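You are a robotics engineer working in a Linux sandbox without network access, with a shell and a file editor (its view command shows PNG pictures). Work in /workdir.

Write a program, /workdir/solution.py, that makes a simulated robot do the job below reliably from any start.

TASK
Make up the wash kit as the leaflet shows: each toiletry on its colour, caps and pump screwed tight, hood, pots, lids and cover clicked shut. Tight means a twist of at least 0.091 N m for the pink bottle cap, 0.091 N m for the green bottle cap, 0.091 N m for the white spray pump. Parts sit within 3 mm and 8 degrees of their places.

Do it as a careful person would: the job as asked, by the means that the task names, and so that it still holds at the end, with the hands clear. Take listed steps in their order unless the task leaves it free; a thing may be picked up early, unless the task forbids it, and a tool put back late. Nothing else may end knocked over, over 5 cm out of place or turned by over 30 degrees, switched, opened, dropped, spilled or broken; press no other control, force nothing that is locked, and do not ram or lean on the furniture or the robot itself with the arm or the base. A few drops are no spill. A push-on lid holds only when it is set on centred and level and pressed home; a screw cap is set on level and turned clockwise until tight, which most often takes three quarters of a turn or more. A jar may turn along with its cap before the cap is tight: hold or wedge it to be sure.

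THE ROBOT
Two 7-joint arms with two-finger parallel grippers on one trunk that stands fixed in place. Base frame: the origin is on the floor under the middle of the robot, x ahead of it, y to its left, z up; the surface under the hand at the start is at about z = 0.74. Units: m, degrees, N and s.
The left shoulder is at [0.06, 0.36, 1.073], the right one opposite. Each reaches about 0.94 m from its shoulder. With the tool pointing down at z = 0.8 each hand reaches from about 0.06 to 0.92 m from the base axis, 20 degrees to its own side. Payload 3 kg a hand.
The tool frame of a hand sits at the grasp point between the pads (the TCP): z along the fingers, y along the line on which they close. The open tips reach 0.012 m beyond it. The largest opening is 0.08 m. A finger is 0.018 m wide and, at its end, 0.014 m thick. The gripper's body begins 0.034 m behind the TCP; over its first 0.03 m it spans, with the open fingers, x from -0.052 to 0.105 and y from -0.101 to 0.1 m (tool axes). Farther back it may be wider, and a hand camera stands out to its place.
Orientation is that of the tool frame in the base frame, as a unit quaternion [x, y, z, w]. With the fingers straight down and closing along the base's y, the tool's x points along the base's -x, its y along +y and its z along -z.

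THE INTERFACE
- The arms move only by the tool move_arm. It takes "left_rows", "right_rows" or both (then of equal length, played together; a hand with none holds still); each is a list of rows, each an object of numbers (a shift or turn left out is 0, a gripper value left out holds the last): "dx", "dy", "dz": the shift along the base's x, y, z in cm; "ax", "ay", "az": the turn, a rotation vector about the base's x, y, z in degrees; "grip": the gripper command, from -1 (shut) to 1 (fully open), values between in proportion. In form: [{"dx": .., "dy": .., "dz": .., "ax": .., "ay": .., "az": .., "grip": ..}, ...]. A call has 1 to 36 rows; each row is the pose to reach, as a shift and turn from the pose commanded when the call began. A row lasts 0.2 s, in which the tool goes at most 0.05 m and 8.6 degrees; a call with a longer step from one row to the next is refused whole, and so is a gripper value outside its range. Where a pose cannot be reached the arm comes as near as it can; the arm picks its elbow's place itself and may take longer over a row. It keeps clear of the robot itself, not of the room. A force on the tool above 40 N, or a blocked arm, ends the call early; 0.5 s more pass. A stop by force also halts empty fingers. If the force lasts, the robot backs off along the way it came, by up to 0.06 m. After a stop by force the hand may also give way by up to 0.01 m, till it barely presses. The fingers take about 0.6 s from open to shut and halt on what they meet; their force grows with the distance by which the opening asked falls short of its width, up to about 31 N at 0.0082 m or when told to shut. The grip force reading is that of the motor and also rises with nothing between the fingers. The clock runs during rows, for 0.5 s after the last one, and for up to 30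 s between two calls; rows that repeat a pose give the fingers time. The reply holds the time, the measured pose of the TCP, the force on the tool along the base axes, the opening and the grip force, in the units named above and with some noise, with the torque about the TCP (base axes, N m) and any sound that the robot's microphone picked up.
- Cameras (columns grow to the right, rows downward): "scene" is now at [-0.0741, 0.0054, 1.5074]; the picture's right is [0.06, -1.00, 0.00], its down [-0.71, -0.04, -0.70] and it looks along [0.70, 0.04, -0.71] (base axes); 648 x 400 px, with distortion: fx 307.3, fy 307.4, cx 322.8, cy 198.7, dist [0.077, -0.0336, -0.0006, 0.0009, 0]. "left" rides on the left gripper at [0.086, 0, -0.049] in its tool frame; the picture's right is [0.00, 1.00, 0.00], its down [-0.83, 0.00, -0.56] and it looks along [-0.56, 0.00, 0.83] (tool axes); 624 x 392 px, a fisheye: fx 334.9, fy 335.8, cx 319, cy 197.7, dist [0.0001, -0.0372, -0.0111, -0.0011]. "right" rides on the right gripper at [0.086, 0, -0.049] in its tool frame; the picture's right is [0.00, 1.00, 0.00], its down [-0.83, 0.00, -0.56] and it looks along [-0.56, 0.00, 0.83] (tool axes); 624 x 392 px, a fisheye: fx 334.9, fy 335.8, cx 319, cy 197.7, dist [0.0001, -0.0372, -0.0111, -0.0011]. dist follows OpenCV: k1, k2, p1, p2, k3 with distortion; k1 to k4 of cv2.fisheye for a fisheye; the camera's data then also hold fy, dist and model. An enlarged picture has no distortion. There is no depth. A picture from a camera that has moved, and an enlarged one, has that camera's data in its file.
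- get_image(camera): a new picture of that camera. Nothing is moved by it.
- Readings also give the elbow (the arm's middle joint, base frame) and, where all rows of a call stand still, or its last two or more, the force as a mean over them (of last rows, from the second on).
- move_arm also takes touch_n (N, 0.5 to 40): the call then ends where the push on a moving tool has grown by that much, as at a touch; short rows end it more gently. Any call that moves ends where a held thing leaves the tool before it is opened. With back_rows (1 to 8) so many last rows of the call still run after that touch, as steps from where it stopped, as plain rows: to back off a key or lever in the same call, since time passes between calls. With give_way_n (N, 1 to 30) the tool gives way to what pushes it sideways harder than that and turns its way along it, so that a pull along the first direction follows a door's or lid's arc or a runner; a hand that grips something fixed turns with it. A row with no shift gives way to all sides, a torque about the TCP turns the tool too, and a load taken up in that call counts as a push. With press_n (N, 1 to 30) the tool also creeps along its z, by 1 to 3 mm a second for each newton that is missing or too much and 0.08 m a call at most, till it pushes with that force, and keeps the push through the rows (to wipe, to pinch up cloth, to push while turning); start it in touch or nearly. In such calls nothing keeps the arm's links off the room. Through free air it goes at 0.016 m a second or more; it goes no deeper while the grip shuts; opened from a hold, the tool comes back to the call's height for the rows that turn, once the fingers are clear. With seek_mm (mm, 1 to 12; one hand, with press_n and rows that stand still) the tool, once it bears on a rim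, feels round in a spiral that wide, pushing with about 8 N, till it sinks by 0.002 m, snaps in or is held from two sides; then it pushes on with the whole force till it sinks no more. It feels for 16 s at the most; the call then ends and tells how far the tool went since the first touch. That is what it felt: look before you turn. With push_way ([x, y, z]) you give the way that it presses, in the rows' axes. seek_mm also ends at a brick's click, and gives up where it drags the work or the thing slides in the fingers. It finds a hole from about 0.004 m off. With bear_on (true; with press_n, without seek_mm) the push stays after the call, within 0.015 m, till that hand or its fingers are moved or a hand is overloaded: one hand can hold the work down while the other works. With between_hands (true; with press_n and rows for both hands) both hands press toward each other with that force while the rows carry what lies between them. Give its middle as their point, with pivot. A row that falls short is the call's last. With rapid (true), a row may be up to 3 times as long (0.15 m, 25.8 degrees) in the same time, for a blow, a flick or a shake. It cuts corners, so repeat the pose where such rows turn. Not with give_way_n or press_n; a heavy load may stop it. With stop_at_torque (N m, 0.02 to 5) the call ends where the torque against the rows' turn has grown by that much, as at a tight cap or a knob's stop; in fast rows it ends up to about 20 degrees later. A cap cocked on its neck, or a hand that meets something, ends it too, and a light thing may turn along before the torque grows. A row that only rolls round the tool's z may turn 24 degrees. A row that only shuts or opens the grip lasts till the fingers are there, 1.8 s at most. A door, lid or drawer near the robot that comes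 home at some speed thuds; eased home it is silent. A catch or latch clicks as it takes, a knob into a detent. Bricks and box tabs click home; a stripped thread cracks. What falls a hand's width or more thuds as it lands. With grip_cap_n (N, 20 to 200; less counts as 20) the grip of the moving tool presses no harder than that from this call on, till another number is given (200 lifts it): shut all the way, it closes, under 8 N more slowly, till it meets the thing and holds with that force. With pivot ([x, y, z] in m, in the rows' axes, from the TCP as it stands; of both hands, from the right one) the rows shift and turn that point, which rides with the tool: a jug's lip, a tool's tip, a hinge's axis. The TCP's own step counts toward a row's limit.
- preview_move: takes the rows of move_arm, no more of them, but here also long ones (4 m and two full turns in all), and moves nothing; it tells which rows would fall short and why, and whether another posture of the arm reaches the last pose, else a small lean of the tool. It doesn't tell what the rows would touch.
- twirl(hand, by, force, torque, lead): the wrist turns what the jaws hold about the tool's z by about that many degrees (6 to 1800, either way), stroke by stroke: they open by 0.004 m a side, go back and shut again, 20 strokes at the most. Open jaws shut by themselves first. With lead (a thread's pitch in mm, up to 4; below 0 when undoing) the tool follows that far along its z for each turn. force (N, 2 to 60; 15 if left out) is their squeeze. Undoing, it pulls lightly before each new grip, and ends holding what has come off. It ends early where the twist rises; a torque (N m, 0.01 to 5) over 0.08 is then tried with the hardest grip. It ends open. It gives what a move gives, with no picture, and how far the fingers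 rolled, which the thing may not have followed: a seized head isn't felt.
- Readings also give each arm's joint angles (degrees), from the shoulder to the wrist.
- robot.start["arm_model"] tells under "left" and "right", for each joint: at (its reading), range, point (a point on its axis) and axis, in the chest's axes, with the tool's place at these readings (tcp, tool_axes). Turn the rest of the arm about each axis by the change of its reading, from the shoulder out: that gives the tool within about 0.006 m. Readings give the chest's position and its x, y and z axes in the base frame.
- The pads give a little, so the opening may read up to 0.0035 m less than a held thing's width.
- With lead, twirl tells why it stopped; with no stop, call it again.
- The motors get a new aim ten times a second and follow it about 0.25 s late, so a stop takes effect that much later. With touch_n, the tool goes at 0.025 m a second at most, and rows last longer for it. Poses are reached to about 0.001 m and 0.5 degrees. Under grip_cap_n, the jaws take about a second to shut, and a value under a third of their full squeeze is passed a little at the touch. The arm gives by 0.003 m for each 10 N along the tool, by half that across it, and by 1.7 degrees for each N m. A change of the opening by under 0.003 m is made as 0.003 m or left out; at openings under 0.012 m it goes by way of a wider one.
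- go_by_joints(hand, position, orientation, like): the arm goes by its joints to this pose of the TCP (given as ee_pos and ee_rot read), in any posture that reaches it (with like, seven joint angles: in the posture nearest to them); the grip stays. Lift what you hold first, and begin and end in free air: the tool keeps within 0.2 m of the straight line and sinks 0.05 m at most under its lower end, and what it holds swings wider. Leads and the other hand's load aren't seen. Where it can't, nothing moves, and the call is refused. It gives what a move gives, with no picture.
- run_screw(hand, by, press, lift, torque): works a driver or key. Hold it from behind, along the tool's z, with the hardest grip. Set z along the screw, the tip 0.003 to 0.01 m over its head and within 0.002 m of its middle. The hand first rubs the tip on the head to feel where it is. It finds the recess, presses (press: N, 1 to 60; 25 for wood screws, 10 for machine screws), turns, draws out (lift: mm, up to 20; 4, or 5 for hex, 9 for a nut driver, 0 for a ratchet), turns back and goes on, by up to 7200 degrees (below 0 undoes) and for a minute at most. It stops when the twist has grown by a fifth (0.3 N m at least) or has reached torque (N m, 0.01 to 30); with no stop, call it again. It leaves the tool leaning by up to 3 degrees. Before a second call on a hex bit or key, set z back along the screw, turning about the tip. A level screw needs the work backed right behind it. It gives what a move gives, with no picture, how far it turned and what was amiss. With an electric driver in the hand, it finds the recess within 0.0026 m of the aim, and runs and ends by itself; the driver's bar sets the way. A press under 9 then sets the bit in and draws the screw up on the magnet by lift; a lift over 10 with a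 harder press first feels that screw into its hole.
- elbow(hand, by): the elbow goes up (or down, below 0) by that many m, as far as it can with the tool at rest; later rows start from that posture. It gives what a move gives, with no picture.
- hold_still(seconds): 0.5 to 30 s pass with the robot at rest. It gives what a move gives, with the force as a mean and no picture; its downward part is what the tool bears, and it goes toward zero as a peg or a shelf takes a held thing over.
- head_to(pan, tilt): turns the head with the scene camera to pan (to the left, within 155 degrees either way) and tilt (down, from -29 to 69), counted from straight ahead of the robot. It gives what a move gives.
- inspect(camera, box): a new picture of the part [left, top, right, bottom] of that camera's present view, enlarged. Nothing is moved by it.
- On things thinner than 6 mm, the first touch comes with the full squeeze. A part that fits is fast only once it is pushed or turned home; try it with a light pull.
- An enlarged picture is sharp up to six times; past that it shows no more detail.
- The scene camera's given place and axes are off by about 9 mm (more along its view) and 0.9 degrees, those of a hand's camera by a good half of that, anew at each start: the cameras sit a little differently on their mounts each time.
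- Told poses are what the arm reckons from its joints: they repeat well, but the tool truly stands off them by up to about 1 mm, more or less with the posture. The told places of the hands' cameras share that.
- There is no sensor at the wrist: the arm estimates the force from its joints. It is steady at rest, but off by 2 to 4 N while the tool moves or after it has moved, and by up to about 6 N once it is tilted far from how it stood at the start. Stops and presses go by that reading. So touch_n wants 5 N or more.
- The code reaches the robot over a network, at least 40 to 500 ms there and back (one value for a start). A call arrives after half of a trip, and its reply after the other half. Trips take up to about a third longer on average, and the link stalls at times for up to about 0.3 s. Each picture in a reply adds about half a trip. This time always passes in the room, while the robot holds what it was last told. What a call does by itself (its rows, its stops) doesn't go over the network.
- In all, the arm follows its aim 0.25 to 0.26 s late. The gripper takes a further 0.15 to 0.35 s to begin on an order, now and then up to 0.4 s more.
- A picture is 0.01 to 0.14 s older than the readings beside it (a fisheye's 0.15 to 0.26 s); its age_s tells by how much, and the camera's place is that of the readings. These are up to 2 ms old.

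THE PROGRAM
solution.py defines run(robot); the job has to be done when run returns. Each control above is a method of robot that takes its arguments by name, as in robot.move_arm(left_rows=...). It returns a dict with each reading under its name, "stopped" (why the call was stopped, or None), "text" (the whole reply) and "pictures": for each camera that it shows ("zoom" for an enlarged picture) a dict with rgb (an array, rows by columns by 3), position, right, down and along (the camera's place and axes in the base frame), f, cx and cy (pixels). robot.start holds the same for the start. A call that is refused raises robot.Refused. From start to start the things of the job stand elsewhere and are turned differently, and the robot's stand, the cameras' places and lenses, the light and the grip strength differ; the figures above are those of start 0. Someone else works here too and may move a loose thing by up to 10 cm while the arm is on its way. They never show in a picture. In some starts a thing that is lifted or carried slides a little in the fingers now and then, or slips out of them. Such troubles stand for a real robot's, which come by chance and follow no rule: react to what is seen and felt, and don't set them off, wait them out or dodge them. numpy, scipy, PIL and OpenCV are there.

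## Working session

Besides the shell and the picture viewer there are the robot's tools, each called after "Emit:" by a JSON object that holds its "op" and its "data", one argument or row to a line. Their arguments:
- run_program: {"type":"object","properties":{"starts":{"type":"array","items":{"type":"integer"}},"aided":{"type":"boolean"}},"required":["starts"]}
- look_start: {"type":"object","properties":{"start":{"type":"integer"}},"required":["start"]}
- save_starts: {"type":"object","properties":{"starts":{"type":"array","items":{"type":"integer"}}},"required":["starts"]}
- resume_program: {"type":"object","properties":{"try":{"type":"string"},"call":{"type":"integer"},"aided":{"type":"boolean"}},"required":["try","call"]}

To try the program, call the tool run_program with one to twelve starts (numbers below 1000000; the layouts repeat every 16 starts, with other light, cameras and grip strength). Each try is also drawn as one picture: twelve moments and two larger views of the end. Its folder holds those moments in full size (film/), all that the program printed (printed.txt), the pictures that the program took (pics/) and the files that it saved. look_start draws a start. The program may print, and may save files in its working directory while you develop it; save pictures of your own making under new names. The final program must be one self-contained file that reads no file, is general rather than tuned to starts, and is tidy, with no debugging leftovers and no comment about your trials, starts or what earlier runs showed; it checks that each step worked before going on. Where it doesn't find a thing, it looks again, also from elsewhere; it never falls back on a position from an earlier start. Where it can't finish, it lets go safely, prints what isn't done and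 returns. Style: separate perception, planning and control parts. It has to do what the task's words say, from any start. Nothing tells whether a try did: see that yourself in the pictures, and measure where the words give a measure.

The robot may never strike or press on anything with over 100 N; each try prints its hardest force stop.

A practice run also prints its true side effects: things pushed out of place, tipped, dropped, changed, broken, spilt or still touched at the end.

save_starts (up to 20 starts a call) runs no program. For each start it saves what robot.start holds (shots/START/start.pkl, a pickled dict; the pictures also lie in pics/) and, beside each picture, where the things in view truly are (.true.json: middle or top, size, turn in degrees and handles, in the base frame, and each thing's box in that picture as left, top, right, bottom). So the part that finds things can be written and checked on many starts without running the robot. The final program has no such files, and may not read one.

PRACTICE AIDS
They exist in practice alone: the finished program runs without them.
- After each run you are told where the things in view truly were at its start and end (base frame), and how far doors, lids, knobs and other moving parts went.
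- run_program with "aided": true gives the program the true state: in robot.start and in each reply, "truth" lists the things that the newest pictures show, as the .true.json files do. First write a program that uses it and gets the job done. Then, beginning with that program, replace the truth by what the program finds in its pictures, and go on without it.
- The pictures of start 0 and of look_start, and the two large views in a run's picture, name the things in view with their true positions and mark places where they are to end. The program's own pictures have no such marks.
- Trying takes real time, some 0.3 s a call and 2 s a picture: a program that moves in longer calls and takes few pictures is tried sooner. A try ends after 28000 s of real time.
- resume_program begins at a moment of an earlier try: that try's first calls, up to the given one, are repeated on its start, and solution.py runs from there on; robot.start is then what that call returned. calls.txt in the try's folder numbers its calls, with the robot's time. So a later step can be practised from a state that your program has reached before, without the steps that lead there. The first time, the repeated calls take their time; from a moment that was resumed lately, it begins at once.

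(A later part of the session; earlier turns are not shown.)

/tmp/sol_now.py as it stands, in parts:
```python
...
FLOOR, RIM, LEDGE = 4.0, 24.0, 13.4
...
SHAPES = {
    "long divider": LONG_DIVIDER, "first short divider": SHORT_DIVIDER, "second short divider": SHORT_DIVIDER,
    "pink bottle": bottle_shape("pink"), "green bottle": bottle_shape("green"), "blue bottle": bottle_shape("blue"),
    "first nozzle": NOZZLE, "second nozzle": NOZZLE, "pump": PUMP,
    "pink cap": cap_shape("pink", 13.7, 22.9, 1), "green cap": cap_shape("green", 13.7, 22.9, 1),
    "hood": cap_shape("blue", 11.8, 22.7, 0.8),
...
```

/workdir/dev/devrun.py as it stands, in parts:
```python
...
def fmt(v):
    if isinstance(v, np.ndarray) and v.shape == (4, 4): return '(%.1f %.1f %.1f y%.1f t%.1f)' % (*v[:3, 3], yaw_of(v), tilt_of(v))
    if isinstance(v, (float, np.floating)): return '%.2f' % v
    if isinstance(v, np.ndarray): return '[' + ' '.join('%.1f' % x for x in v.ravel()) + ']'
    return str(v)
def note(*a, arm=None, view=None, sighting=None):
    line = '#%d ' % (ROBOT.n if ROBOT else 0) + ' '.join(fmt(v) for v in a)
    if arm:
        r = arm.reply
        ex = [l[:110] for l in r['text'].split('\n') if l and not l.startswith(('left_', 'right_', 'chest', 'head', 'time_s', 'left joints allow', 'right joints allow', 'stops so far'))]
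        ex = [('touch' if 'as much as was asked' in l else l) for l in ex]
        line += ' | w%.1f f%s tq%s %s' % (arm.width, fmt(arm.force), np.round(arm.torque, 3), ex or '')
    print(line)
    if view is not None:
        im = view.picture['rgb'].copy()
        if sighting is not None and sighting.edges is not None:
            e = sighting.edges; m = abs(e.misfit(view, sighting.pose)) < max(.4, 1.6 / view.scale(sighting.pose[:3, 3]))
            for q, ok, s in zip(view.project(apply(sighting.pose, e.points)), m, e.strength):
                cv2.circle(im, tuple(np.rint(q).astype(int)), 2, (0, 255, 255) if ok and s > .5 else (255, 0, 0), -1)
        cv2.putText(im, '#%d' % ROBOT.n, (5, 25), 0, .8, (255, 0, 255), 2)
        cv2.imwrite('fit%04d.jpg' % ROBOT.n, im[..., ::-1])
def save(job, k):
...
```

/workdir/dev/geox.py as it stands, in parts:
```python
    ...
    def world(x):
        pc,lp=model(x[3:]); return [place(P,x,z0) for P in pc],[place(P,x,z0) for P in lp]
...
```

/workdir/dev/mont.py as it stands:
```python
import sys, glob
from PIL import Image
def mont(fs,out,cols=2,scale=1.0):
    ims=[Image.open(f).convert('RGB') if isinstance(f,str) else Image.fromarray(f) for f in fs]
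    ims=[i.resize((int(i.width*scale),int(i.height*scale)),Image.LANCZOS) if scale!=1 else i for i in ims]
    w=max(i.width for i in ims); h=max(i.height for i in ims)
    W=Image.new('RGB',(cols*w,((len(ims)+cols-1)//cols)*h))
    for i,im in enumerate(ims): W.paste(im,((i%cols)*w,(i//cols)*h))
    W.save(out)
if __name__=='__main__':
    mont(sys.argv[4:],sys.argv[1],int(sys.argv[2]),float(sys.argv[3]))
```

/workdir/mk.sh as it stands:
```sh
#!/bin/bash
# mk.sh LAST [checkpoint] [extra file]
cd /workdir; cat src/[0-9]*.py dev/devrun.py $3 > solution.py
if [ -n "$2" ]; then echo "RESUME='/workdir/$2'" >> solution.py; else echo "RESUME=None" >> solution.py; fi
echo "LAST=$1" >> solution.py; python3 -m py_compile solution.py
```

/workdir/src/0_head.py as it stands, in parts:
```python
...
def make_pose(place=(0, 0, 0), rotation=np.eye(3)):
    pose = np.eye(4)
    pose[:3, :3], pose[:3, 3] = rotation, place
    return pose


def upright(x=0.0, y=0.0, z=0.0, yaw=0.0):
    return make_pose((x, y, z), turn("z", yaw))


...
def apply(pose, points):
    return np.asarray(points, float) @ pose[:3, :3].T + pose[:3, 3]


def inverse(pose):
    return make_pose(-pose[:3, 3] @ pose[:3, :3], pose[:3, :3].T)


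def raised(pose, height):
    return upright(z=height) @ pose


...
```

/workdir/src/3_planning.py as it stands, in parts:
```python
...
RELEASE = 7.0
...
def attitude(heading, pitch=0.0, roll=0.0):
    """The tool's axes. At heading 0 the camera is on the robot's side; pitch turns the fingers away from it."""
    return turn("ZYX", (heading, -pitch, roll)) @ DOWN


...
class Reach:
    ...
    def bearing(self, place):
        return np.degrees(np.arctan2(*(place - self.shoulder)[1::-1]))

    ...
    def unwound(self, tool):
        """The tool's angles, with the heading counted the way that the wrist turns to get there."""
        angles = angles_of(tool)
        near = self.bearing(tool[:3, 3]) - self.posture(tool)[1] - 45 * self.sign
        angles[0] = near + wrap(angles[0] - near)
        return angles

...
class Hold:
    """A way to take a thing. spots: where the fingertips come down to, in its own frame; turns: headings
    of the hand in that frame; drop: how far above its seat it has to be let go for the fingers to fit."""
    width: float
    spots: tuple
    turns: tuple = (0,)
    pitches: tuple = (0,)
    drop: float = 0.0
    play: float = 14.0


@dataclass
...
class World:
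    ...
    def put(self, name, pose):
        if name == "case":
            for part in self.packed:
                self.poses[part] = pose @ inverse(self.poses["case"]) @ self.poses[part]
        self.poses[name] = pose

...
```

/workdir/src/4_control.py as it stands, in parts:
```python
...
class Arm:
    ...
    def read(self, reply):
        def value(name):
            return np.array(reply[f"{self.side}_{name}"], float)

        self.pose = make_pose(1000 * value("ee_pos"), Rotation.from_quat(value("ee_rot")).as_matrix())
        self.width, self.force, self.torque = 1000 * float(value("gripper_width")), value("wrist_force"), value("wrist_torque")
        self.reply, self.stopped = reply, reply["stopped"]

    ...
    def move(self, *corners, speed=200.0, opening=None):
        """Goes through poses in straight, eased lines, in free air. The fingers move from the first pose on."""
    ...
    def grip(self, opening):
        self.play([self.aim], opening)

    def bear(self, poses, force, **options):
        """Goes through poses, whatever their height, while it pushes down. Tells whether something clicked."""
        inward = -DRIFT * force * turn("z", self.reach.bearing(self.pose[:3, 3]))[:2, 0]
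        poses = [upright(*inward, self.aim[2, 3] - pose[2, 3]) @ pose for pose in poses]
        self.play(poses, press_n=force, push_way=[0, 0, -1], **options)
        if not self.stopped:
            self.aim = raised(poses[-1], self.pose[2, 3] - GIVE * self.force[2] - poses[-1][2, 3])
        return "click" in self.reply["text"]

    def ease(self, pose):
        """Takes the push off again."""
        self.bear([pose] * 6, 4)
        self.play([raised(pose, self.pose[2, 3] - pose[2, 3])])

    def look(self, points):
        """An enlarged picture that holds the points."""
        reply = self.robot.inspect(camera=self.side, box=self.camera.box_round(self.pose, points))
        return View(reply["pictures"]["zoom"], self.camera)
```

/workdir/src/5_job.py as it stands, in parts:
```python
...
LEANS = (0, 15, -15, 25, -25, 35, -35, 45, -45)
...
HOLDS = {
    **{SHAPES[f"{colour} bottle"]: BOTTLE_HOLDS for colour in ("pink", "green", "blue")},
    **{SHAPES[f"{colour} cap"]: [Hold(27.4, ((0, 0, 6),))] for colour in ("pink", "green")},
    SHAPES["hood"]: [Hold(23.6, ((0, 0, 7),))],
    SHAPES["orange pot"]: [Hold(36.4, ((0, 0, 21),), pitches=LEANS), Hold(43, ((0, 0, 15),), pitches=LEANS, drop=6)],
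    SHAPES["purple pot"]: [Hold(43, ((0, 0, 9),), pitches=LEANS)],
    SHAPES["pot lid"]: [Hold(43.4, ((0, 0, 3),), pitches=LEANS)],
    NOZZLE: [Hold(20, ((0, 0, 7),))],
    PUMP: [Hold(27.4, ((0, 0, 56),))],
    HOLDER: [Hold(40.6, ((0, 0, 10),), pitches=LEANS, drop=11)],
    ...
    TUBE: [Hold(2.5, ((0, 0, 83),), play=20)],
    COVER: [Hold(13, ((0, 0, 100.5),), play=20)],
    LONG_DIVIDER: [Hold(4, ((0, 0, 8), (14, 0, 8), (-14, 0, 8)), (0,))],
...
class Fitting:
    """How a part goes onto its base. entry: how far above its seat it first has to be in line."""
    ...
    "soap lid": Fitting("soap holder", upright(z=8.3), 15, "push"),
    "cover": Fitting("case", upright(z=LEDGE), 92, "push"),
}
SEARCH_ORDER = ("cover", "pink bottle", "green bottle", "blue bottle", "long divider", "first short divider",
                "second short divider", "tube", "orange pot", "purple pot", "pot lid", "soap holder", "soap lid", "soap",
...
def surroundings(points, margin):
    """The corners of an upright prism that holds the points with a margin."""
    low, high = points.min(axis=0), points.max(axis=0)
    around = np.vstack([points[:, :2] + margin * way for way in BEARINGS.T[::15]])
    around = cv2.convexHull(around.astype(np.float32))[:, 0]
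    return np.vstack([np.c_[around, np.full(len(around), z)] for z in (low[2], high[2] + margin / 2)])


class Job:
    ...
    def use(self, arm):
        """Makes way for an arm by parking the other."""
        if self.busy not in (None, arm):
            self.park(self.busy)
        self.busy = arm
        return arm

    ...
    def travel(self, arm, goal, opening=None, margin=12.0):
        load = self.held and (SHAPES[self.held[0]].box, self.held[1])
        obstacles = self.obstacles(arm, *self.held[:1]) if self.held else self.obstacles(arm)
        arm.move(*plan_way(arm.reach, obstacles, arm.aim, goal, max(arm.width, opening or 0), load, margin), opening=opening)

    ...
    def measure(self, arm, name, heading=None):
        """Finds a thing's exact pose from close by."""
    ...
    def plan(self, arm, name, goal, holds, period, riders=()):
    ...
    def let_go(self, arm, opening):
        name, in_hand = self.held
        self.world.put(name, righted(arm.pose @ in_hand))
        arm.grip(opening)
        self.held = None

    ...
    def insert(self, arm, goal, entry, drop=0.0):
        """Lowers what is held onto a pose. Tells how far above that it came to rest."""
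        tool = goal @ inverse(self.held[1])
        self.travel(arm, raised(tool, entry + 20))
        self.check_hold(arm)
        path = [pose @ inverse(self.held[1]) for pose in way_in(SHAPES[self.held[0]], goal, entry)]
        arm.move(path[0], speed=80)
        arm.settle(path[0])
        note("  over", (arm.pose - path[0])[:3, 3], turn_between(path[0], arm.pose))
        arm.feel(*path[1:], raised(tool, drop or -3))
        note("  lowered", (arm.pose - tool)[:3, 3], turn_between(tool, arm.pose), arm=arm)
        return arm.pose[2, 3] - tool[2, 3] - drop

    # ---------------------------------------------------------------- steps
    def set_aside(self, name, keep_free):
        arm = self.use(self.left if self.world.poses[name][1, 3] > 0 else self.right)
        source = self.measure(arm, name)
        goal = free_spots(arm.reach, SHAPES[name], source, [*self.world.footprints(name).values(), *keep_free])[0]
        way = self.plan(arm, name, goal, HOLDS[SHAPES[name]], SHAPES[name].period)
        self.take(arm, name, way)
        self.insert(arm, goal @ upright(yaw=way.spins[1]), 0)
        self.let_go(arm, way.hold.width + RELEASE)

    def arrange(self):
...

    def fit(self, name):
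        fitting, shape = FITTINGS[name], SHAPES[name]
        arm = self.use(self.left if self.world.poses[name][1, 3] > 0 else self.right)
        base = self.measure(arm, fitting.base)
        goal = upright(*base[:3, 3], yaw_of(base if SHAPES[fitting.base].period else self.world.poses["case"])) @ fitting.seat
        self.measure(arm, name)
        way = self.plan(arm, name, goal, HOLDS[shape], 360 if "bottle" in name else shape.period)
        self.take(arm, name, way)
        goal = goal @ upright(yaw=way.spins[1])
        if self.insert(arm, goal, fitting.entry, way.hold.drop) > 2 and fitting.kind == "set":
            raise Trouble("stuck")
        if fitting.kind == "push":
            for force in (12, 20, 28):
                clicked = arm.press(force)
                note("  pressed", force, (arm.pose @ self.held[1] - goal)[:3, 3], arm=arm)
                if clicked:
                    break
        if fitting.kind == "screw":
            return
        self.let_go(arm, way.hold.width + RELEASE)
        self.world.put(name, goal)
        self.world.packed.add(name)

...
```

Emit:
{"op": "resume_program", "data": {
  "try": "runs/026_start1",
  "call": 307,
  "aided": true
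}}

```text
start 1: the program ran to its end; ended at 1049 s after 330 calls; force stops 0; side effects: wk pump is still touched; picture: runs/027_start1/film.png
truly, at the start (base frame, m): grey wash case middle [0.697, -0.019, 0.752], turned -86.0 degrees; long divider middle [0.896, 0.296, 0.757], turned -93.0 degrees; short divider middle [0.856, 0.298, 0.757], turned -93.0 degrees; short divider middle [0.816, 0.3, 0.757], turned -93.0 degrees; pink travel bottle middle [0.802, 0.049, 0.777], turned -90.0 degrees; white bottle nozzle middle [0.677, -0.212, 0.756], turned -84.0 degrees; green travel bottle middle [0.831, 0.147, 0.777], turned -74.0 degrees; white bottle nozzle middle [0.684, -0.269, 0.756], turned -84.0 degrees; blue spray bottle middle [0.726, 0.236, 0.777], turned -83.0 degrees; orange cream pot middle [0.636, 0.144, 0.753], turned -81.0 degrees; yellow soap holder middle [0.558, 0.181, 0.748], turned -90.0 degrees; small soap cake middle [0.67, 0.232, 0.75], turned -96.0 degrees; small black tube middle [0.715, 0.45, 0.784], turned -74.0 degrees; pink bottle cap middle [0.585, -0.107, 0.752], turned -128.0 degrees; green bottle cap middle [0.566, -0.177, 0.752], turned -75.0 degrees; white spray pump middle [0.692, -0.347, 0.795], turned -84.0 degrees
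truly, at the end (base frame, m): grey wash case middle [0.673, 0.008, 0.752], turned -93.0 degrees; long divider middle [0.672, 0.009, 0.753], turned -93.0 degrees; short divider middle [0.674, 0.035, 0.753], turned -3.0 degrees; short divider middle [0.671, -0.019, 0.753], turned -3.0 degrees; pink travel bottle middle [0.703, 0.062, 0.781], turned -89.0 degrees; white bottle nozzle middle [0.703, 0.062, 0.819], turned -66.0 degrees; green travel bottle middle [0.7, 0.008, 0.781], turned -91.0 degrees; white bottle nozzle middle [0.7, 0.007, 0.819], turned -31.0 degrees; blue spray bottle middle [0.701, -0.051, 0.781], turned -35.0 degrees; orange cream pot middle [0.636, 0.144, 0.753], turned -81.0 degrees; yellow soap holder middle [0.558, 0.181, 0.748], turned -90.0 degrees; small soap cake middle [0.67, 0.232, 0.75], turned -96.0 degrees; small black tube middle [0.715, 0.45, 0.784], turned -74.0 degrees; pink bottle cap middle [0.585, -0.107, 0.752], turned -128.0 degrees; green bottle cap middle [0.566, -0.177, 0.752], turned -75.0 degrees; white spray pump middle [0.701, -0.051, 0.796], turned 0.0 degrees
F0 [0.4 0.2 -8.7] -43.8 [0.4 -0.6 0.9] 0.06 blue  [698. -52. 781.] 87.0 white [698. -52. 796.] 122.0 []
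F0 [-0.4 0.4 -8.9] -37.8 [0.9 -0.6 0.5] 0.05 blue  [698. -52. 781.] 87.0 white [698. -52. 796.] 122.0 []
F0 [-0.4 0.5 -9.2] -52.0 [-0.1 -1.9 0.7] 0.0 blue  [698. -52. 781.] 87.0 white [698. -52. 796.] 122.0 []
F0 [-0.5 0.1 -9.0] -52.0 [0.3 -2.0 1.0] 0.05 blue  [698. -52. 781.] 87.0 white [698. -52. 796.] 122.0 []
0 {0.08: 'X..X....', 0.12: '.X......', 0.16: '........', 0.2: '........', 0.25: '........', 0.3: '........', 0.4: '........'}
F20 [1.6 0.2 -9.6] 117.5 [0.3 -2.6 20.0] 0.14 blue  [700. -49. 781.] 5.0 white [700. -49. 796.] 40.0 []
F20 [1.8 -0.2 -9.6] 94.3 [0.3 -3.0 20.2] 0.18 blue  [701. -52. 781.] -99.0 white [701. -52. 796.] -65.0 []
F20 [1.4 -0.8 -10.0] 123.5 [0.9 -4.5 19.2] 0.16 blue  [701. -52. 781.] -173.0 white [701. -52. 796.] -138.0 []
F20 [2.3 0.6 -11.3] 126.9 [0.2 -3.6 20.1] 0.23 blue  [702. -52. 781.] 116.0 white [702. -51. 796.] 151.0 []
20 {0.08: 'XXXXXXXX', 0.12: 'XXXXXXXX', 0.16: 'XXXXXXXX', 0.2: 'XXXXXXXX', 0.25: 'XX.XXXX.', 0.3: 'X.X.X.XX', 0.4: '......X.'}
F30 [1.8 0.2 -10.0] 155.3 [1.2 -3.5 30.7] -0.02 blue  [702. -51. 781.] 71.0 white [702. -51. 796.] 106.0 []
F30 [1.9 -0.0 -10.0] 156.2 [-1.7 -1.6 30.3] 0.19 blue  [702. -51. 781.] 30.0 white [702. -51. 796.] 65.0 []
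F30 [2.0 0.6 -10.2] 153.3 [0.2 -2.3 29.4] 0.1 blue  [702. -51. 781.] -14.0 white [702. -51. 796.] 21.0 []
F30 [1.2 0.2 -10.2] 178.5 [1.1 -3.7 29.4] 0.1 blue  [701. -51. 781.] -35.0 white [701. -51. 796.] 0.0 []
30 {0.08: 'XXXXXXXX', 0.12: 'XXXXXXXX', 0.16: 'XXXXXXXX', 0.2: 'XXXXXXXX', 0.25: 'XXXXXXXX', 0.3: 'XXXX.XXX', 0.4: '.X..XXXX'}
```

```bash
cd /workdir
python3 - <<'E'
s=open('src/5_job.py').read()
a=s.index("        if fitting.kind == \"push\":");b=s.index("        self.let_go(arm, way.hold.width + RELEASE)\n        self.world.put(name, goal)")
s=s[:a]+'''        tool = goal @ inverse(self.held[1])
        if fitting.kind == "push":
            for force in (8, 14, 20, 28):
                clicked = arm.bear([tool] * 6, force)
                note("  pressed", force, (arm.pose - tool)[:3, 3], arm=arm)
                if clicked or "nozzle" in name:
                    break
            arm.ease(tool)
        if fitting.kind == "screw":
            self.screw(arm, tool, way.hold.width)
'''+s[b:]
s=s.replace('''    def fit(self, name):''','''    def screw(self, arm, seated, width):
        """Turns what is held clockwise under a push that keeps the bottle still, until the twist rises twice running."""
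        def tool(heading):
            return make_pose(seated[:3, 3] + (0, 0, 3), attitude(heading))

        middle = arm.reach.bearing(seated[:3, 3]) - 45 * arm.reach.sign
        heading, turned, stops = arm.reach.unwound(arm.pose)[0], 0, 0
        arm.bear([tool(heading)] * 6, 10)
        note("  on neck", (arm.pose - seated)[:3, 3], arm=arm)
        while stops < 2 and turned < 1100:
            if heading < middle - STROKE / 2 + 30:
                arm.ease(tool(heading))
                arm.grip(width + 9)
                arm.move(tool(heading + 5))
                heading = middle + STROKE / 2
                arm.move(tool(heading))
                arm.grip(0)
            arm.bear([tool(heading)] * 4, SCREW_PUSH)
            arm.bear([tool(h) for h in np.arange(heading - 7, middle - STROKE / 2, -7)], SCREW_PUSH, stop_at_torque=SCREW_TWIST)
            advance = heading - arm.reach.unwound(arm.pose)[0]
            stops = bool(arm.stopped) * (1 + stops * (advance < 25))
            heading, turned = heading - advance, turned + advance
            note("  turned", turned, stops, (arm.pose - seated)[:3, 3], arm=arm)
        arm.ease(tool(heading))

    def fit(self, name):''')
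s=s.replace("SEARCH_ORDER =","STROKE, SCREW_PUSH, SCREW_TWIST = 240, 20, 0.2\nSEARCH_ORDER =")
open('src/5_job.py','w').write(s)
s=open('dev/devrun.py').read()
s=s.replace("ex = [('touch' if 'as much as was asked' in l else l) for l in ex]","ex = [('touch' if 'as much as was asked' in l else 'twist' if 'torque grew' in l else l) for l in ex]")
s=s.replace("line += ' | w%.1f f%s tq%s %s' % (arm.width, fmt(arm.force), np.round(arm.torque, 3), ex or '')","line += ' | w%.1f f%s %s' % (arm.width, fmt(arm.force), ex or '')")
open('dev/devrun.py','w').write(s)
E
./mk.sh 30 runs/019_start1/ck11.pkl
```

```text
(no output)
```

Emit:
{"op": "resume_program", "data": {
  "try": "runs/019_start1",
  "call": 223
}}

```text
start 1: the program ran to its end; ended at 845 s after 199 calls; force stops 0; side effects: wk pot low broken; wk pot low is still touched; picture: runs/028_start1/film.png
truly, at the start (base frame, m): grey wash case middle [0.697, -0.019, 0.752], turned -86.0 degrees; long divider middle [0.896, 0.296, 0.757], turned -93.0 degrees; short divider middle [0.856, 0.298, 0.757], turned -93.0 degrees; short divider middle [0.816, 0.3, 0.757], turned -93.0 degrees; pink travel bottle middle [0.802, 0.049, 0.777], turned -90.0 degrees; white bottle nozzle middle [0.677, -0.212, 0.756], turned -84.0 degrees; green travel bottle middle [0.831, 0.147, 0.777], turned -74.0 degrees; white bottle nozzle middle [0.684, -0.269, 0.756], turned -84.0 degrees; blue spray bottle middle [0.726, 0.236, 0.777], turned -83.0 degrees; orange cream pot middle [0.636, 0.144, 0.753], turned -81.0 degrees; yellow soap holder middle [0.558, 0.181, 0.748], turned -90.0 degrees; small soap cake middle [0.67, 0.232, 0.75], turned -96.0 degrees; small black tube middle [0.715, 0.45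, 0.784], turned -74.0 degrees; pink bottle cap middle [0.585, -0.107, 0.752], turned -128.0 degrees; green bottle cap middle [0.566, -0.177, 0.752], turned -75.0 degrees; white spray pump middle [0.692, -0.347, 0.795], turned -84.0 degrees
truly, at the end (base frame, m): grey wash case middle [0.674, 0.003, 0.752], turned -90.0 degrees; long divider middle [0.674, 0.004, 0.753], turned -90.0 degrees; short divider middle [0.674, 0.031, 0.753], turned 0.0 degrees; short divider middle [0.674, -0.023, 0.753], turned 0.0 degrees; pink travel bottle middle [0.703, 0.059, 0.781], turned -106.0 degrees; white bottle nozzle middle [0.703, 0.059, 0.819], turned -84.0 degrees; green travel bottle middle [0.702, 0.006, 0.781], turned -175.0 degrees; white bottle nozzle middle [0.702, 0.006, 0.819], turned -119.0 degrees; blue spray bottle middle [0.698, -0.051, 0.781], turned -139.0 degrees; orange cream pot middle [0.636, 0.144, 0.753], turned -81.0 degrees; yellow soap holder middle [0.558, 0.181, 0.748], turned -90.0 degrees; small soap cake middle [0.67, 0.232, 0.75], turned -96.0 degrees; small black tube middle [0.715, 0.45, 0.784], turned -74.0 degrees; pink bottle cap middle [0.703, 0.059, 0.819], turned -147.0 degrees; green bottle cap middle [0.702, 0.006, 0.819], turned -147.0 degrees; white spray pump middle [0.698, -0.051, 0.796], turned -105.0 degrees
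.3] 
#341   in hand green cap 0.99 shift [0.7 1.0 -0.3] [0.3 -0.8 0.1]
#347   over [0.3 0.1 0.3] [-0.1 0.2 0.2]
#348   lowered [0.0 -0.1 11.1] [-0.1 0.2 0.2] | w26.6 f[0.8 -1.7 0.8] ['touch']
#349   on neck [-0.3 0.0 5.6] | w26.6 f[-1.2 -2.6 9.9] 
#351   turned 70.00 0 [0.6 -0.4 4.7] | w26.6 f[-1.5 -4.6 19.9] 
#359   turned 163.23 1 [-0.3 0.8 1.9] | w26.9 f[0.7 -2.1 2.8] ['twist']
#361   turned 302.96 0 [0.8 1.6 0.4] | w26.9 f[-0.2 1.2 19.4] 
#369   turned 540.96 0 [1.8 0.3 1.2] | w26.2 f[0.9 -0.8 19.8] 
#377   turned 730.24 1 [0.4 1.5 0.6] | w26.2 f[0.9 -0.9 1.8] ['twist']
#379   turned 779.06 0 [2.1 0.1 -0.2] | w26.2 f[0.0 -3.5 21.2] 
#387   turned 795.00 1 [0.6 1.0 2.7] | w26.2 f[-0.5 -2.5 3.3] ['twist']
#389   turned 807.06 2 [1.5 2.2 2.7] | w26.2 f[-0.5 -1.5 0.9] ['twist']
== step 13 done; resume 14 at call 392 cpu 1
#394   measured pump (698.2 -49.7 752.8 y30.1 t0.0) 1.00 moved [0.5 1.0 0.1]
#396   measured hood (613.1 -236.1 739.5 y-90.0 t0.0) 0.78 moved [0.2 -0.4 0.1]
#397   plan hood take [15.0 -0.0 0.0] put [30.1 -0.0 0.0] at [0.0 0.0 20.0] drop 0.00
#401   took hood error [-0.1 0.5 -0.7] | w22.2 f[0.3 -0.8 1.3] 
#403   in hand hood 0.94 shift [0.1 1.0 -0.7] [0.1 -1.0 -0.0]
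#404   over [0.1 -0.0 0.1] [-0.2 -0.3 0.1]
#405   lowered [-0.1 0.1 1.3] [-0.2 -0.3 0.1] | w22.2 f[0.8 -2.3 1.9] ['touch']
#406   pressed 8 [-0.3 0.3 0.9] | w22.2 f[0.4 -2.4 7.2] 
#407   pressed 14 [0.1 -0.1 0.4] | w22.2 f[0.5 -1.5 13.8] 
#408   pressed 20 [0.5 0.1 -0.5] | w22.2 f[-0.8 -2.9 21.1] ['heard: snap']
#409   pressed 28 [0.8 0.6 -0.7] | w22.2 f[-0.4 -3.2 28.9] 
== step 14 done; resume 15 at call 412 cpu 0
#415   measured case (674.0 4.3 739.0 y-90.3 t0.0) 1.00 moved [-2.8 3.9 0.0]
#417   measured orange pot (635.4 144.4 738.8 y-90.0 t0.0) 0.98 moved [0.3 0.0 -0.1]
#418   plan orange pot take [-15.0 -15.0 0.0] put [-165.3 -15.0 0.0] at [-0.3 0.0 35.9] drop 0.00
#422   took orange pot error [-0.3 0.2 0.1] | w28.2 f[0.2 1.1 1.6] ['heard: crack']
Traceback (most recent call last):
  File "solution.py", line 1469, in run
    try: step()
         ~~~~^^
  File "solution.py", line 1407, in <lambda>
    steps = [lambda name=name: self.fit(name) for name in FITTINGS]
                               ~~~~~~~~^^^^^^
  File "solution.py", line 1388, in fit
    self.take(arm, name, way)
    ~~~~~~~~~^^^^^^^^^^^^^^^^
  File "solution.py", line 1274, in take
    raise Trouble(f"the fingers did not close on the {name}")
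<run_path>.Trouble: the fingers did not close on the orange pot
```

```bash
cd /workdir; head -48 runs/028_start1/printed.txt | cut -c1-125; python3 - <<'E'
from PIL import Image
im=Image.open('/workdir/runs/028_start1/film.png'); im.crop((0,600,1280,1000)).save('/tmp/m.png')
E
ls runs/028_start1/film
```

```text
#225   measured blue bottle (698.3 -50.8 743.2 y-89.9 t0.0) 0.83 moved [-1.7 1.0 0.4]
#225   label -87.00
#227   measured pump (691.3 -345.1 751.4 y-90.0 t0.0) 0.92 moved [-0.4 -0.6 0.1]
#228   plan pump take [0.0 -0.0 0.0] put [30.1 -0.0 0.0] at [0.0 0.0 69.0] drop 0.00
#232   took pump error [-0.1 -0.3 -0.6] | w26.2 f[-0.9 -1.7 1.9] 
#234   in hand pump 0.62 shift [-0.1 0.9 -1.6] [-0.2 -0.8 -0.0]
#241   over [-0.4 -0.2 -0.0] [-0.1 0.1 0.1]
#242   lowered [0.1 0.1 4.6] [-0.1 0.1 0.1] | w26.2 f[0.1 -3.2 2.0] ['touch']
#243   on neck [0.1 0.2 4.3] | w26.2 f[-0.8 -4.3 11.6] 
#245   turned 77.04 0 [0.2 0.1 3.2] | w26.2 f[0.0 -3.7 17.8] 
#253   turned 315.07 0 [0.5 0.3 -0.1] | w26.2 f[1.3 0.8 19.6] 
#261   turned 552.85 0 [1.2 1.3 0.8] | w26.4 f[-0.2 1.9 19.7] 
#269   turned 767.48 1 [1.7 -2.2 0.3] | w26.1 f[-0.2 -2.4 1.5] ['twist']
#277   turned 770.54 2 [0.3 0.7 3.5] | w26.1 f[-0.6 -1.8 2.3] ['twist']
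== step 11 done; resume 12 at call 280 cpu 0
#282   measured pink bottle (700.1 58.3 743.1 y-87.0 t0.0) 0.64 moved [-2.1 3.7 0.0]
#282   label -85.00
#284   measured pink cap (584.5 -106.3 739.5 y-90.0 t0.0) 0.95 moved [-0.1 -0.1 0.2]
#285   plan pink cap take [30.0 -0.0 0.0] put [30.1 -0.0 0.0] at [0.0 0.0 19.0] drop 0.00
#289   took pink cap error [-0.4 -0.3 -0.4] | w26.6 f[0.7 -2.0 0.6] 
#291   in hand pink cap 1.00 shift [0.0 1.0 -0.8] [0.2 -1.1 0.1]
#297   over [0.2 0.1 -0.0] [0.1 0.1 0.0]
#298   lowered [0.6 -0.1 12.0] [0.1 0.1 0.0] | w26.4 f[0.6 -1.1 0.1] ['touch']
#299   on neck [-0.1 0.6 5.4] | w26.4 f[-0.4 -1.8 10.0] 
#301   turned 69.67 0 [0.8 0.2 4.4] | w26.6 f[-1.1 -3.5 19.9] 
#309   turned 307.61 0 [0.4 1.6 -0.1] | w26.7 f[1.6 0.6 18.5] 
#317   turned 545.55 0 [0.9 -0.2 -0.0] | w26.4 f[2.5 -3.8 21.2] 
#325   turned 738.44 1 [0.4 1.2 1.4] | w26.2 f[-0.4 -2.6 1.4] ['twist']
#327   turned 740.62 2 [0.9 1.5 1.4] | w26.2 f[0.5 -0.8 3.2] ['twist']
== step 12 done; resume 13 at call 330 cpu 1
#332   measured green bottle (699.8 4.5 743.2 y-89.0 t0.0) 0.74 moved [-1.8 3.1 0.0]
#332   label -87.00
#334   measured green cap (566.2 -176.1 739.4 y-90.0 t0.0) 0.98 moved [-0.1 -0.2 0.1]
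#335   plan green cap take [15.0 -0.0 0.0] put [30.1 -0.0 0.0] at [0.0 0.0 19.0] drop 0.00
#339   took green cap error [0.0 0.2 0.3] | w26.6 f[1.0 -1.4 0.3] 
#341   in hand green cap 0.99 shift [0.7 1.0 -0.3] [0.3 -0.8 0.1]
#347   over [0.3 0.1 0.3] [-0.1 0.2 0.2]
#348   lowered [0.0 -0.1 11.1] [-0.1 0.2 0.2] | w26.6 f[0.8 -1.7 0.8] ['touch']
#349   on neck [-0.3 0.0 5.6] | w26.6 f[-1.2 -2.6 9.9] 
#351   turned 70.00 0 [0.6 -0.4 4.7] | w26.6 f[-1.5 -4.6 19.9] 
#359   turned 163.23 1 [-0.3 0.8 1.9] | w26.9 f[0.7 -2.1 2.8] ['twist']
#361   turned 302.96 0 [0.8 1.6 0.4] | w26.9 f[-0.2 1.2 19.4] 
#369   turned 540.96 0 [1.8 0.3 1.2] | w26.2 f[0.9 -0.8 19.8] 
#377   turned 730.24 1 [0.4 1.5 0.6] | w26.2 f[0.9 -0.9 1.8] ['twist']
#379   turned 779.06 0 [2.1 0.1 -0.2] | w26.2 f[0.0 -3.5 21.2] 
#387   turned 795.00 1 [0.6 1.0 2.7] | w26.2 f[-0.5 -2.5 3.3] ['twist']
#389   turned 807.06 2 [1.5 2.2 2.7] | w26.2 f[-0.5 -1.5 0.9] ['twist']
== step 13 done; resume 14 at call 392 cpu 1
00_0s.png
01_23s.png
02_65s.png
03_95s.png
04_144s.png
05_208s.png
06_260s.png
07_362s.png
08_446s.png
09_553s.png
10_765s.png
11_845s.png
```

View /tmp/m.png

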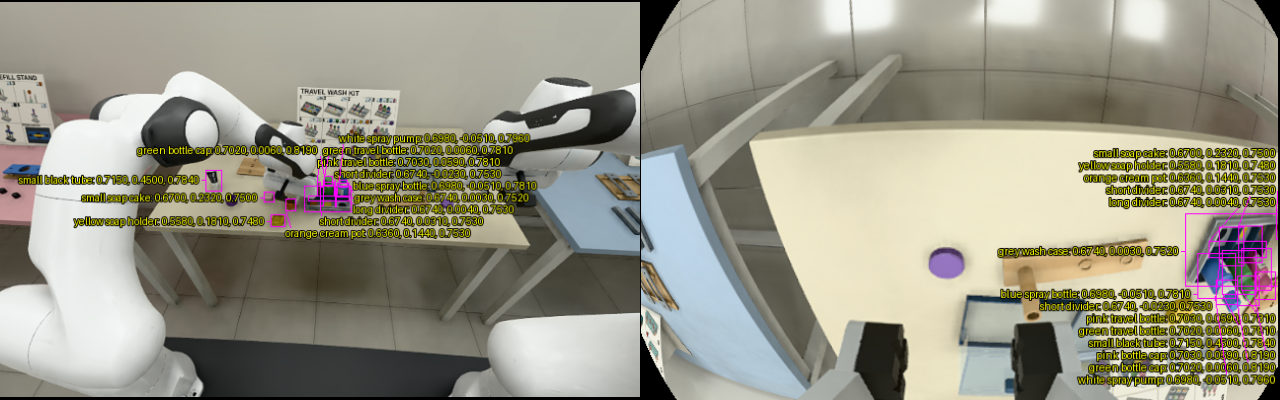

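```bash
cd /workdir
cat > /tmp/x.py <<'E'
def EXTRA(job):
    for name,hold in (('orange pot',HOLDS[SHAPES['orange pot']][0]),('purple pot',None),('soap holder',None),('soap',None),('tube',None),('pot lid',None),('soap lid',None),('cover',None)):
        arm=job.use(job.left if job.world.poses[name][1,3]>0 else job.right)
        hold=hold or HOLDS[SHAPES[name]][0]
        try:
            src=job.measure(arm,name)
            way=job.plan(arm,name,src,[hold],SHAPES[name].period)
        except Trouble as e: print(e); continue
        tool=src@upright(yaw=way.spins[0])@way.grasp
        job.travel(arm,raised(tool,25),hold.width+hold.play); arm.move(tool,speed=50)
        out=[]
        for d in (0,1.5,3,4.5,6,8,12,60):
            arm.grip(max(hold.width-d,0)); s=[l for l in arm.reply['text'].split('\n') if 'heard' in l]
            out.append('%.1f:w%.1f f%.0f%s'%(d,arm.width-hold.width,arm.reply[arm.side+'_gripper_force'],s or ''))
            if d in (3,): v=arm.look(surroundings(apply(src,SHAPES[name].corners),10)); note('',view=v)
            arm.grip(hold.width+8)
            if s: break
        print(name,*out,sep=' | ')
E
./mk.sh 0 runs/028_start1/ck15.pkl /tmp/x.py
```

```text
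(no output)
```

Emit:
{"op": "resume_program", "data": {
  "try": "runs/028_start1",
  "call": 412
}}

```text
start 1: the program ran to its end; ended at 1058 s after 166 calls; force stops 0; side effects: wk pot low broken; wk pot high broken; picture: runs/029_start1/film.png
truly, at the start (base frame, m): grey wash case middle [0.697, -0.019, 0.752], turned -86.0 degrees; long divider middle [0.896, 0.296, 0.757], turned -93.0 degrees; short divider middle [0.856, 0.298, 0.757], turned -93.0 degrees; short divider middle [0.816, 0.3, 0.757], turned -93.0 degrees; pink travel bottle middle [0.802, 0.049, 0.777], turned -90.0 degrees; white bottle nozzle middle [0.677, -0.212, 0.756], turned -84.0 degrees; green travel bottle middle [0.831, 0.147, 0.777], turned -74.0 degrees; white bottle nozzle middle [0.684, -0.269, 0.756], turned -84.0 degrees; blue spray bottle middle [0.726, 0.236, 0.777], turned -83.0 degrees; orange cream pot middle [0.636, 0.144, 0.753], turned -81.0 degrees; yellow soap holder middle [0.558, 0.181, 0.748], turned -90.0 degrees; small soap cake middle [0.67, 0.232, 0.75], turned -96.0 degrees; small black tube middle [0.715, 0.45, 0.784], turned -74.0 degrees; pink bottle cap middle [0.585, -0.107, 0.752], turned -128.0 degrees; green bottle cap middle [0.566, -0.177, 0.752], turned -75.0 degrees; white spray pump middle [0.692, -0.347, 0.795], turned -84.0 degrees
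truly, at the end (base frame, m): grey wash case middle [0.674, 0.003, 0.752], turned -90.0 degrees; long divider middle [0.674, 0.004, 0.753], turned -90.0 degrees; short divider middle [0.674, 0.031, 0.753], turned 0.0 degrees; short divider middle [0.674, -0.023, 0.753], turned 0.0 degrees; pink travel bottle middle [0.703, 0.059, 0.781], turned -106.0 degrees; white bottle nozzle middle [0.703, 0.059, 0.819], turned -84.0 degrees; green travel bottle middle [0.702, 0.006, 0.781], turned -175.0 degrees; blue spray bottle middle [0.698, -0.051, 0.781], turned -139.0 degrees; orange cream pot middle [0.636, 0.145, 0.753], turned -81.0 degrees; yellow soap holder middle [0.56, 0.181, 0.748], turned -91.0 degrees; small soap cake middle [0.67, 0.233, 0.75], turned -96.0 degrees; small black tube middle [0.716, 0.446, 0.784], turned -76.0 degrees; pink bottle cap middle [0.703, 0.059, 0.819], turned -147.0 degrees; green bottle cap middle [0.702, 0.006, 0.819], turned -147.0 degrees; white spray pump middle [0.698, -0.051, 0.796], turned -105.0 degrees; blue spray hood middle [0.698, -0.051, 0.834], turned -78.0 degrees
#415   measured orange pot (635.5 144.8 738.8 y-90.0 t0.0) 0.96 moved [-0.1 0.2 -0.2]
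#416   plan orange pot take [-15.0 -0.0 0.0] put [-15.0 -0.0 0.0] at [0.0 0.0 34.0] drop 0.00
#424 
orange pot | 0.0:w-0.2 f0 | 1.5:w-4.6 f27 | 3.0:w-5.7 f29['heard: crack']
#427   measured purple pot (640.4 369.2 738.8 y-90.0 t0.0) 0.85 moved [0.1 -0.1 -0.1]
#428   plan purple pot take [-0.0 -0.0 0.0] put [-0.0 -0.0 0.0] at [0.0 0.0 22.0] drop 0.00
#436 
purple pot | 0.0:w0.2 f1 | 1.5:w-0.6 f4 | 3.0:w-1.4 f12 | 4.5:w-1.9 f17 | 6.0:w-2.2 f22 | 8.0:w-3.6 f27 | 12.0:w-6.4 f32['heard: crack']
#447   measured soap holder (557.9 181.6 739.1 y-90.5 t0.0) 1.00 moved [-0.4 -0.2 0.1]
#448   plan soap holder take [-0.5 -0.0 0.0] put [-0.5 -0.0 0.0] at [0.0 0.0 23.0] drop 11
#456 
soap holder | 0.0:w-0.0 f0 | 1.5:w-0.8 f19 | 3.0:w-0.8 f20 | 4.5:w-0.8 f24 | 6.0:w-0.9 f31 | 8.0:w-0.9 f39 | 12.0:w-1.1 f39 | 60.0:w-1.1 f40
#469   measured soap (669.1 232.8 738.9 y-95.8 t0.0) 1.00 moved [0.6 -0.2 -0.1]
#470   plan soap take [-5.8 -0.0 0.0] put [-5.8 -0.0 0.0] at [0.0 0.0 25.5] drop 6.50
#478 
soap | 0.0:w-0.2 f1 | 1.5:w-0.8 f18 | 3.0:w-0.8 f18 | 4.5:w-1.0 f23 | 6.0:w-1.1 f31 | 8.0:w-1.1 f39 | 12.0:w-1.1 f40 | 60.0:w-1.1 f40
#491   measured tube (714.7 450.5 739.0 y-75.7 t0.0) 0.77 moved [-0.4 -1.1 0.0]
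#492   plan tube take [-75.7 -0.0 0.0] put [-75.7 -0.0 0.0] at [0.0 0.0 96.0] drop 0.00
#500 
tube | 0.0:w0.7 f0 | 1.5:w-2.5 f39 | 3.0:w-2.3 f40 | 4.5:w-2.2 f40 | 6.0:w-2.3 f39 | 8.0:w-2.5 f40 | 12.0:w-2.2 f40 | 60.0:w-2.5 f38
#514   measured pot lid (678.1 -440.3 739.4 y-90.0 t0.0) 0.88 moved [-0.1 0.3 0.0]
#515   plan pot lid take [15.0 -0.0 0.0] put [15.0 -0.0 0.0] at [0.0 0.0 16.0] drop 0.00
#523 
pot lid | 0.0:w-0.2 f0 | 1.5:w-1.5 f38 | 3.0:w-1.2 f19 | 4.5:w-1.2 f19 | 6.0:w-1.3 f25 | 8.0:w-1.5 f39 | 12.0:w-1.5 f40 | 60.0:w-1.5 f40
#536   measured soap lid (813.5 -50.9 739.1 y-90.7 t0.0) 1.00 moved [0.1 -0.2 -0.2]
#537   plan soap lid take [44.3 15.0 0.0] put [44.3 15.0 0.0] at [0.2 0.2 27.9] drop 0
#545 
soap lid | 0.0:w0.3 f0 | 1.5:w-0.5 f18 | 3.0:w-0.5 f19 | 4.5:w-0.6 f23 | 6.0:w-0.8 f35 | 8.0:w-0.8 f39 | 12.0:w-0.8 f40 | 60.0:w-0.8 f41
#558   measured cover (810.3 -338.1 739.2 y-96.6 t0.0) 1.00 moved [0.2 0.2 -0.2]
#559   plan cover take [83.4 -0.0 0.0] put [83.4 -0.0 0.0] at [0.0 0.0 113.5] drop 0.00
#567 
cover | 0.0:w0.9 f20 | 1.5:w0.9 f18 | 3.0:w0.8 f25 | 4.5:w0.8 f33 | 6.0:w0.8 f24 | 8.0:w0.8 f32 | 12.0:w0.8 f40 | 60.0:w0.8 f40
```

```bash
cd /workdir
cd runs/029_start1; python3 ../../dev/mont.py /tmp/m.png 4 0.7 fit0436.jpg fit0456.jpg fit0491.jpg fit0500.jpg fit0523.jpg fit0545.jpg fit0558.jpg fit0567.jpg
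```

```text
(no output)
```

View /tmp/m.png

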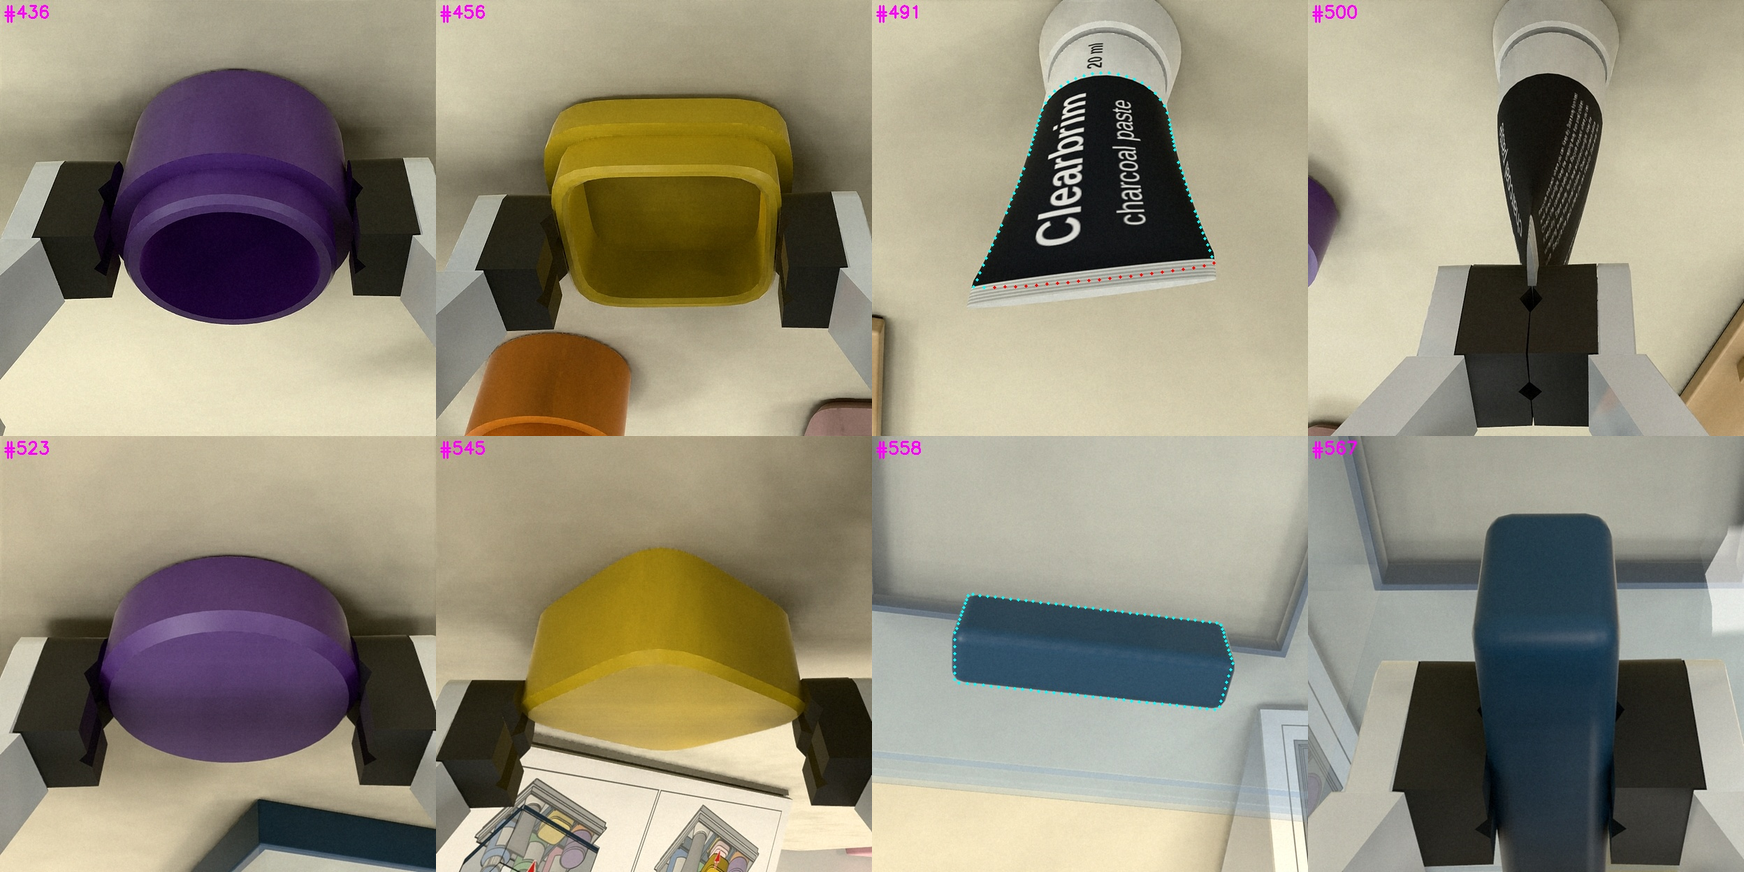

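```bash
cd /workdir; python3 - <<'E'
s=open('src/3_planning.py').read()
s=s.replace("    play: float = 14.0\n","    play: float = 14.0\n    squeeze: float = 5.5\n")
open('src/3_planning.py','w').write(s)
s=open('src/5_job.py').read()
s=s.replace("[Hold(36.4, ((0, 0, 21),), pitches=LEANS), Hold(43, ((0, 0, 15),), pitches=LEANS, drop=6)]","[Hold(43, ((0, 0, 15),), pitches=LEANS, drop=6, squeeze=3.5)]")
s=s.replace("[Hold(43, ((0, 0, 9),), pitches=LEANS)]","[Hold(43, ((0, 0, 9),), pitches=LEANS, squeeze=4)]")
s=s.replace("[Hold(27.4, ((0, 0, 6),))]","[Hold(27.4, ((0, 0, 6),), squeeze=10)]").replace("[Hold(27.4, ((0, 0, 56),))]","[Hold(27.4, ((0, 0, 56),), squeeze=10)]")
s=s.replace("Hold(13, ((0, 0, 100.5)","Hold(14.5, ((0, 0, 100.5)")
s=s.replace('''        arm.grip(0)
        note("  took"''','''        arm.grip(way.hold.width - way.hold.squeeze)
        note("  took"''')
s=s.replace('"cover": Fitting("case", upright(z=LEDGE), 92, "push")','"cover": Fitting("case", upright(z=LEDGE), 92, "push")')
open('src/5_job.py','w').write(s)
s=open('src/4_control.py').read()
s=s.replace('''"click" in self.reply["text"]''','''any(sound in self.reply["text"] for sound in ("click", "snap"))''')
open('src/4_control.py','w').write(s)
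E
./mk.sh 30 runs/028_start1/ck15.pkl
```

```text
(no output)
```

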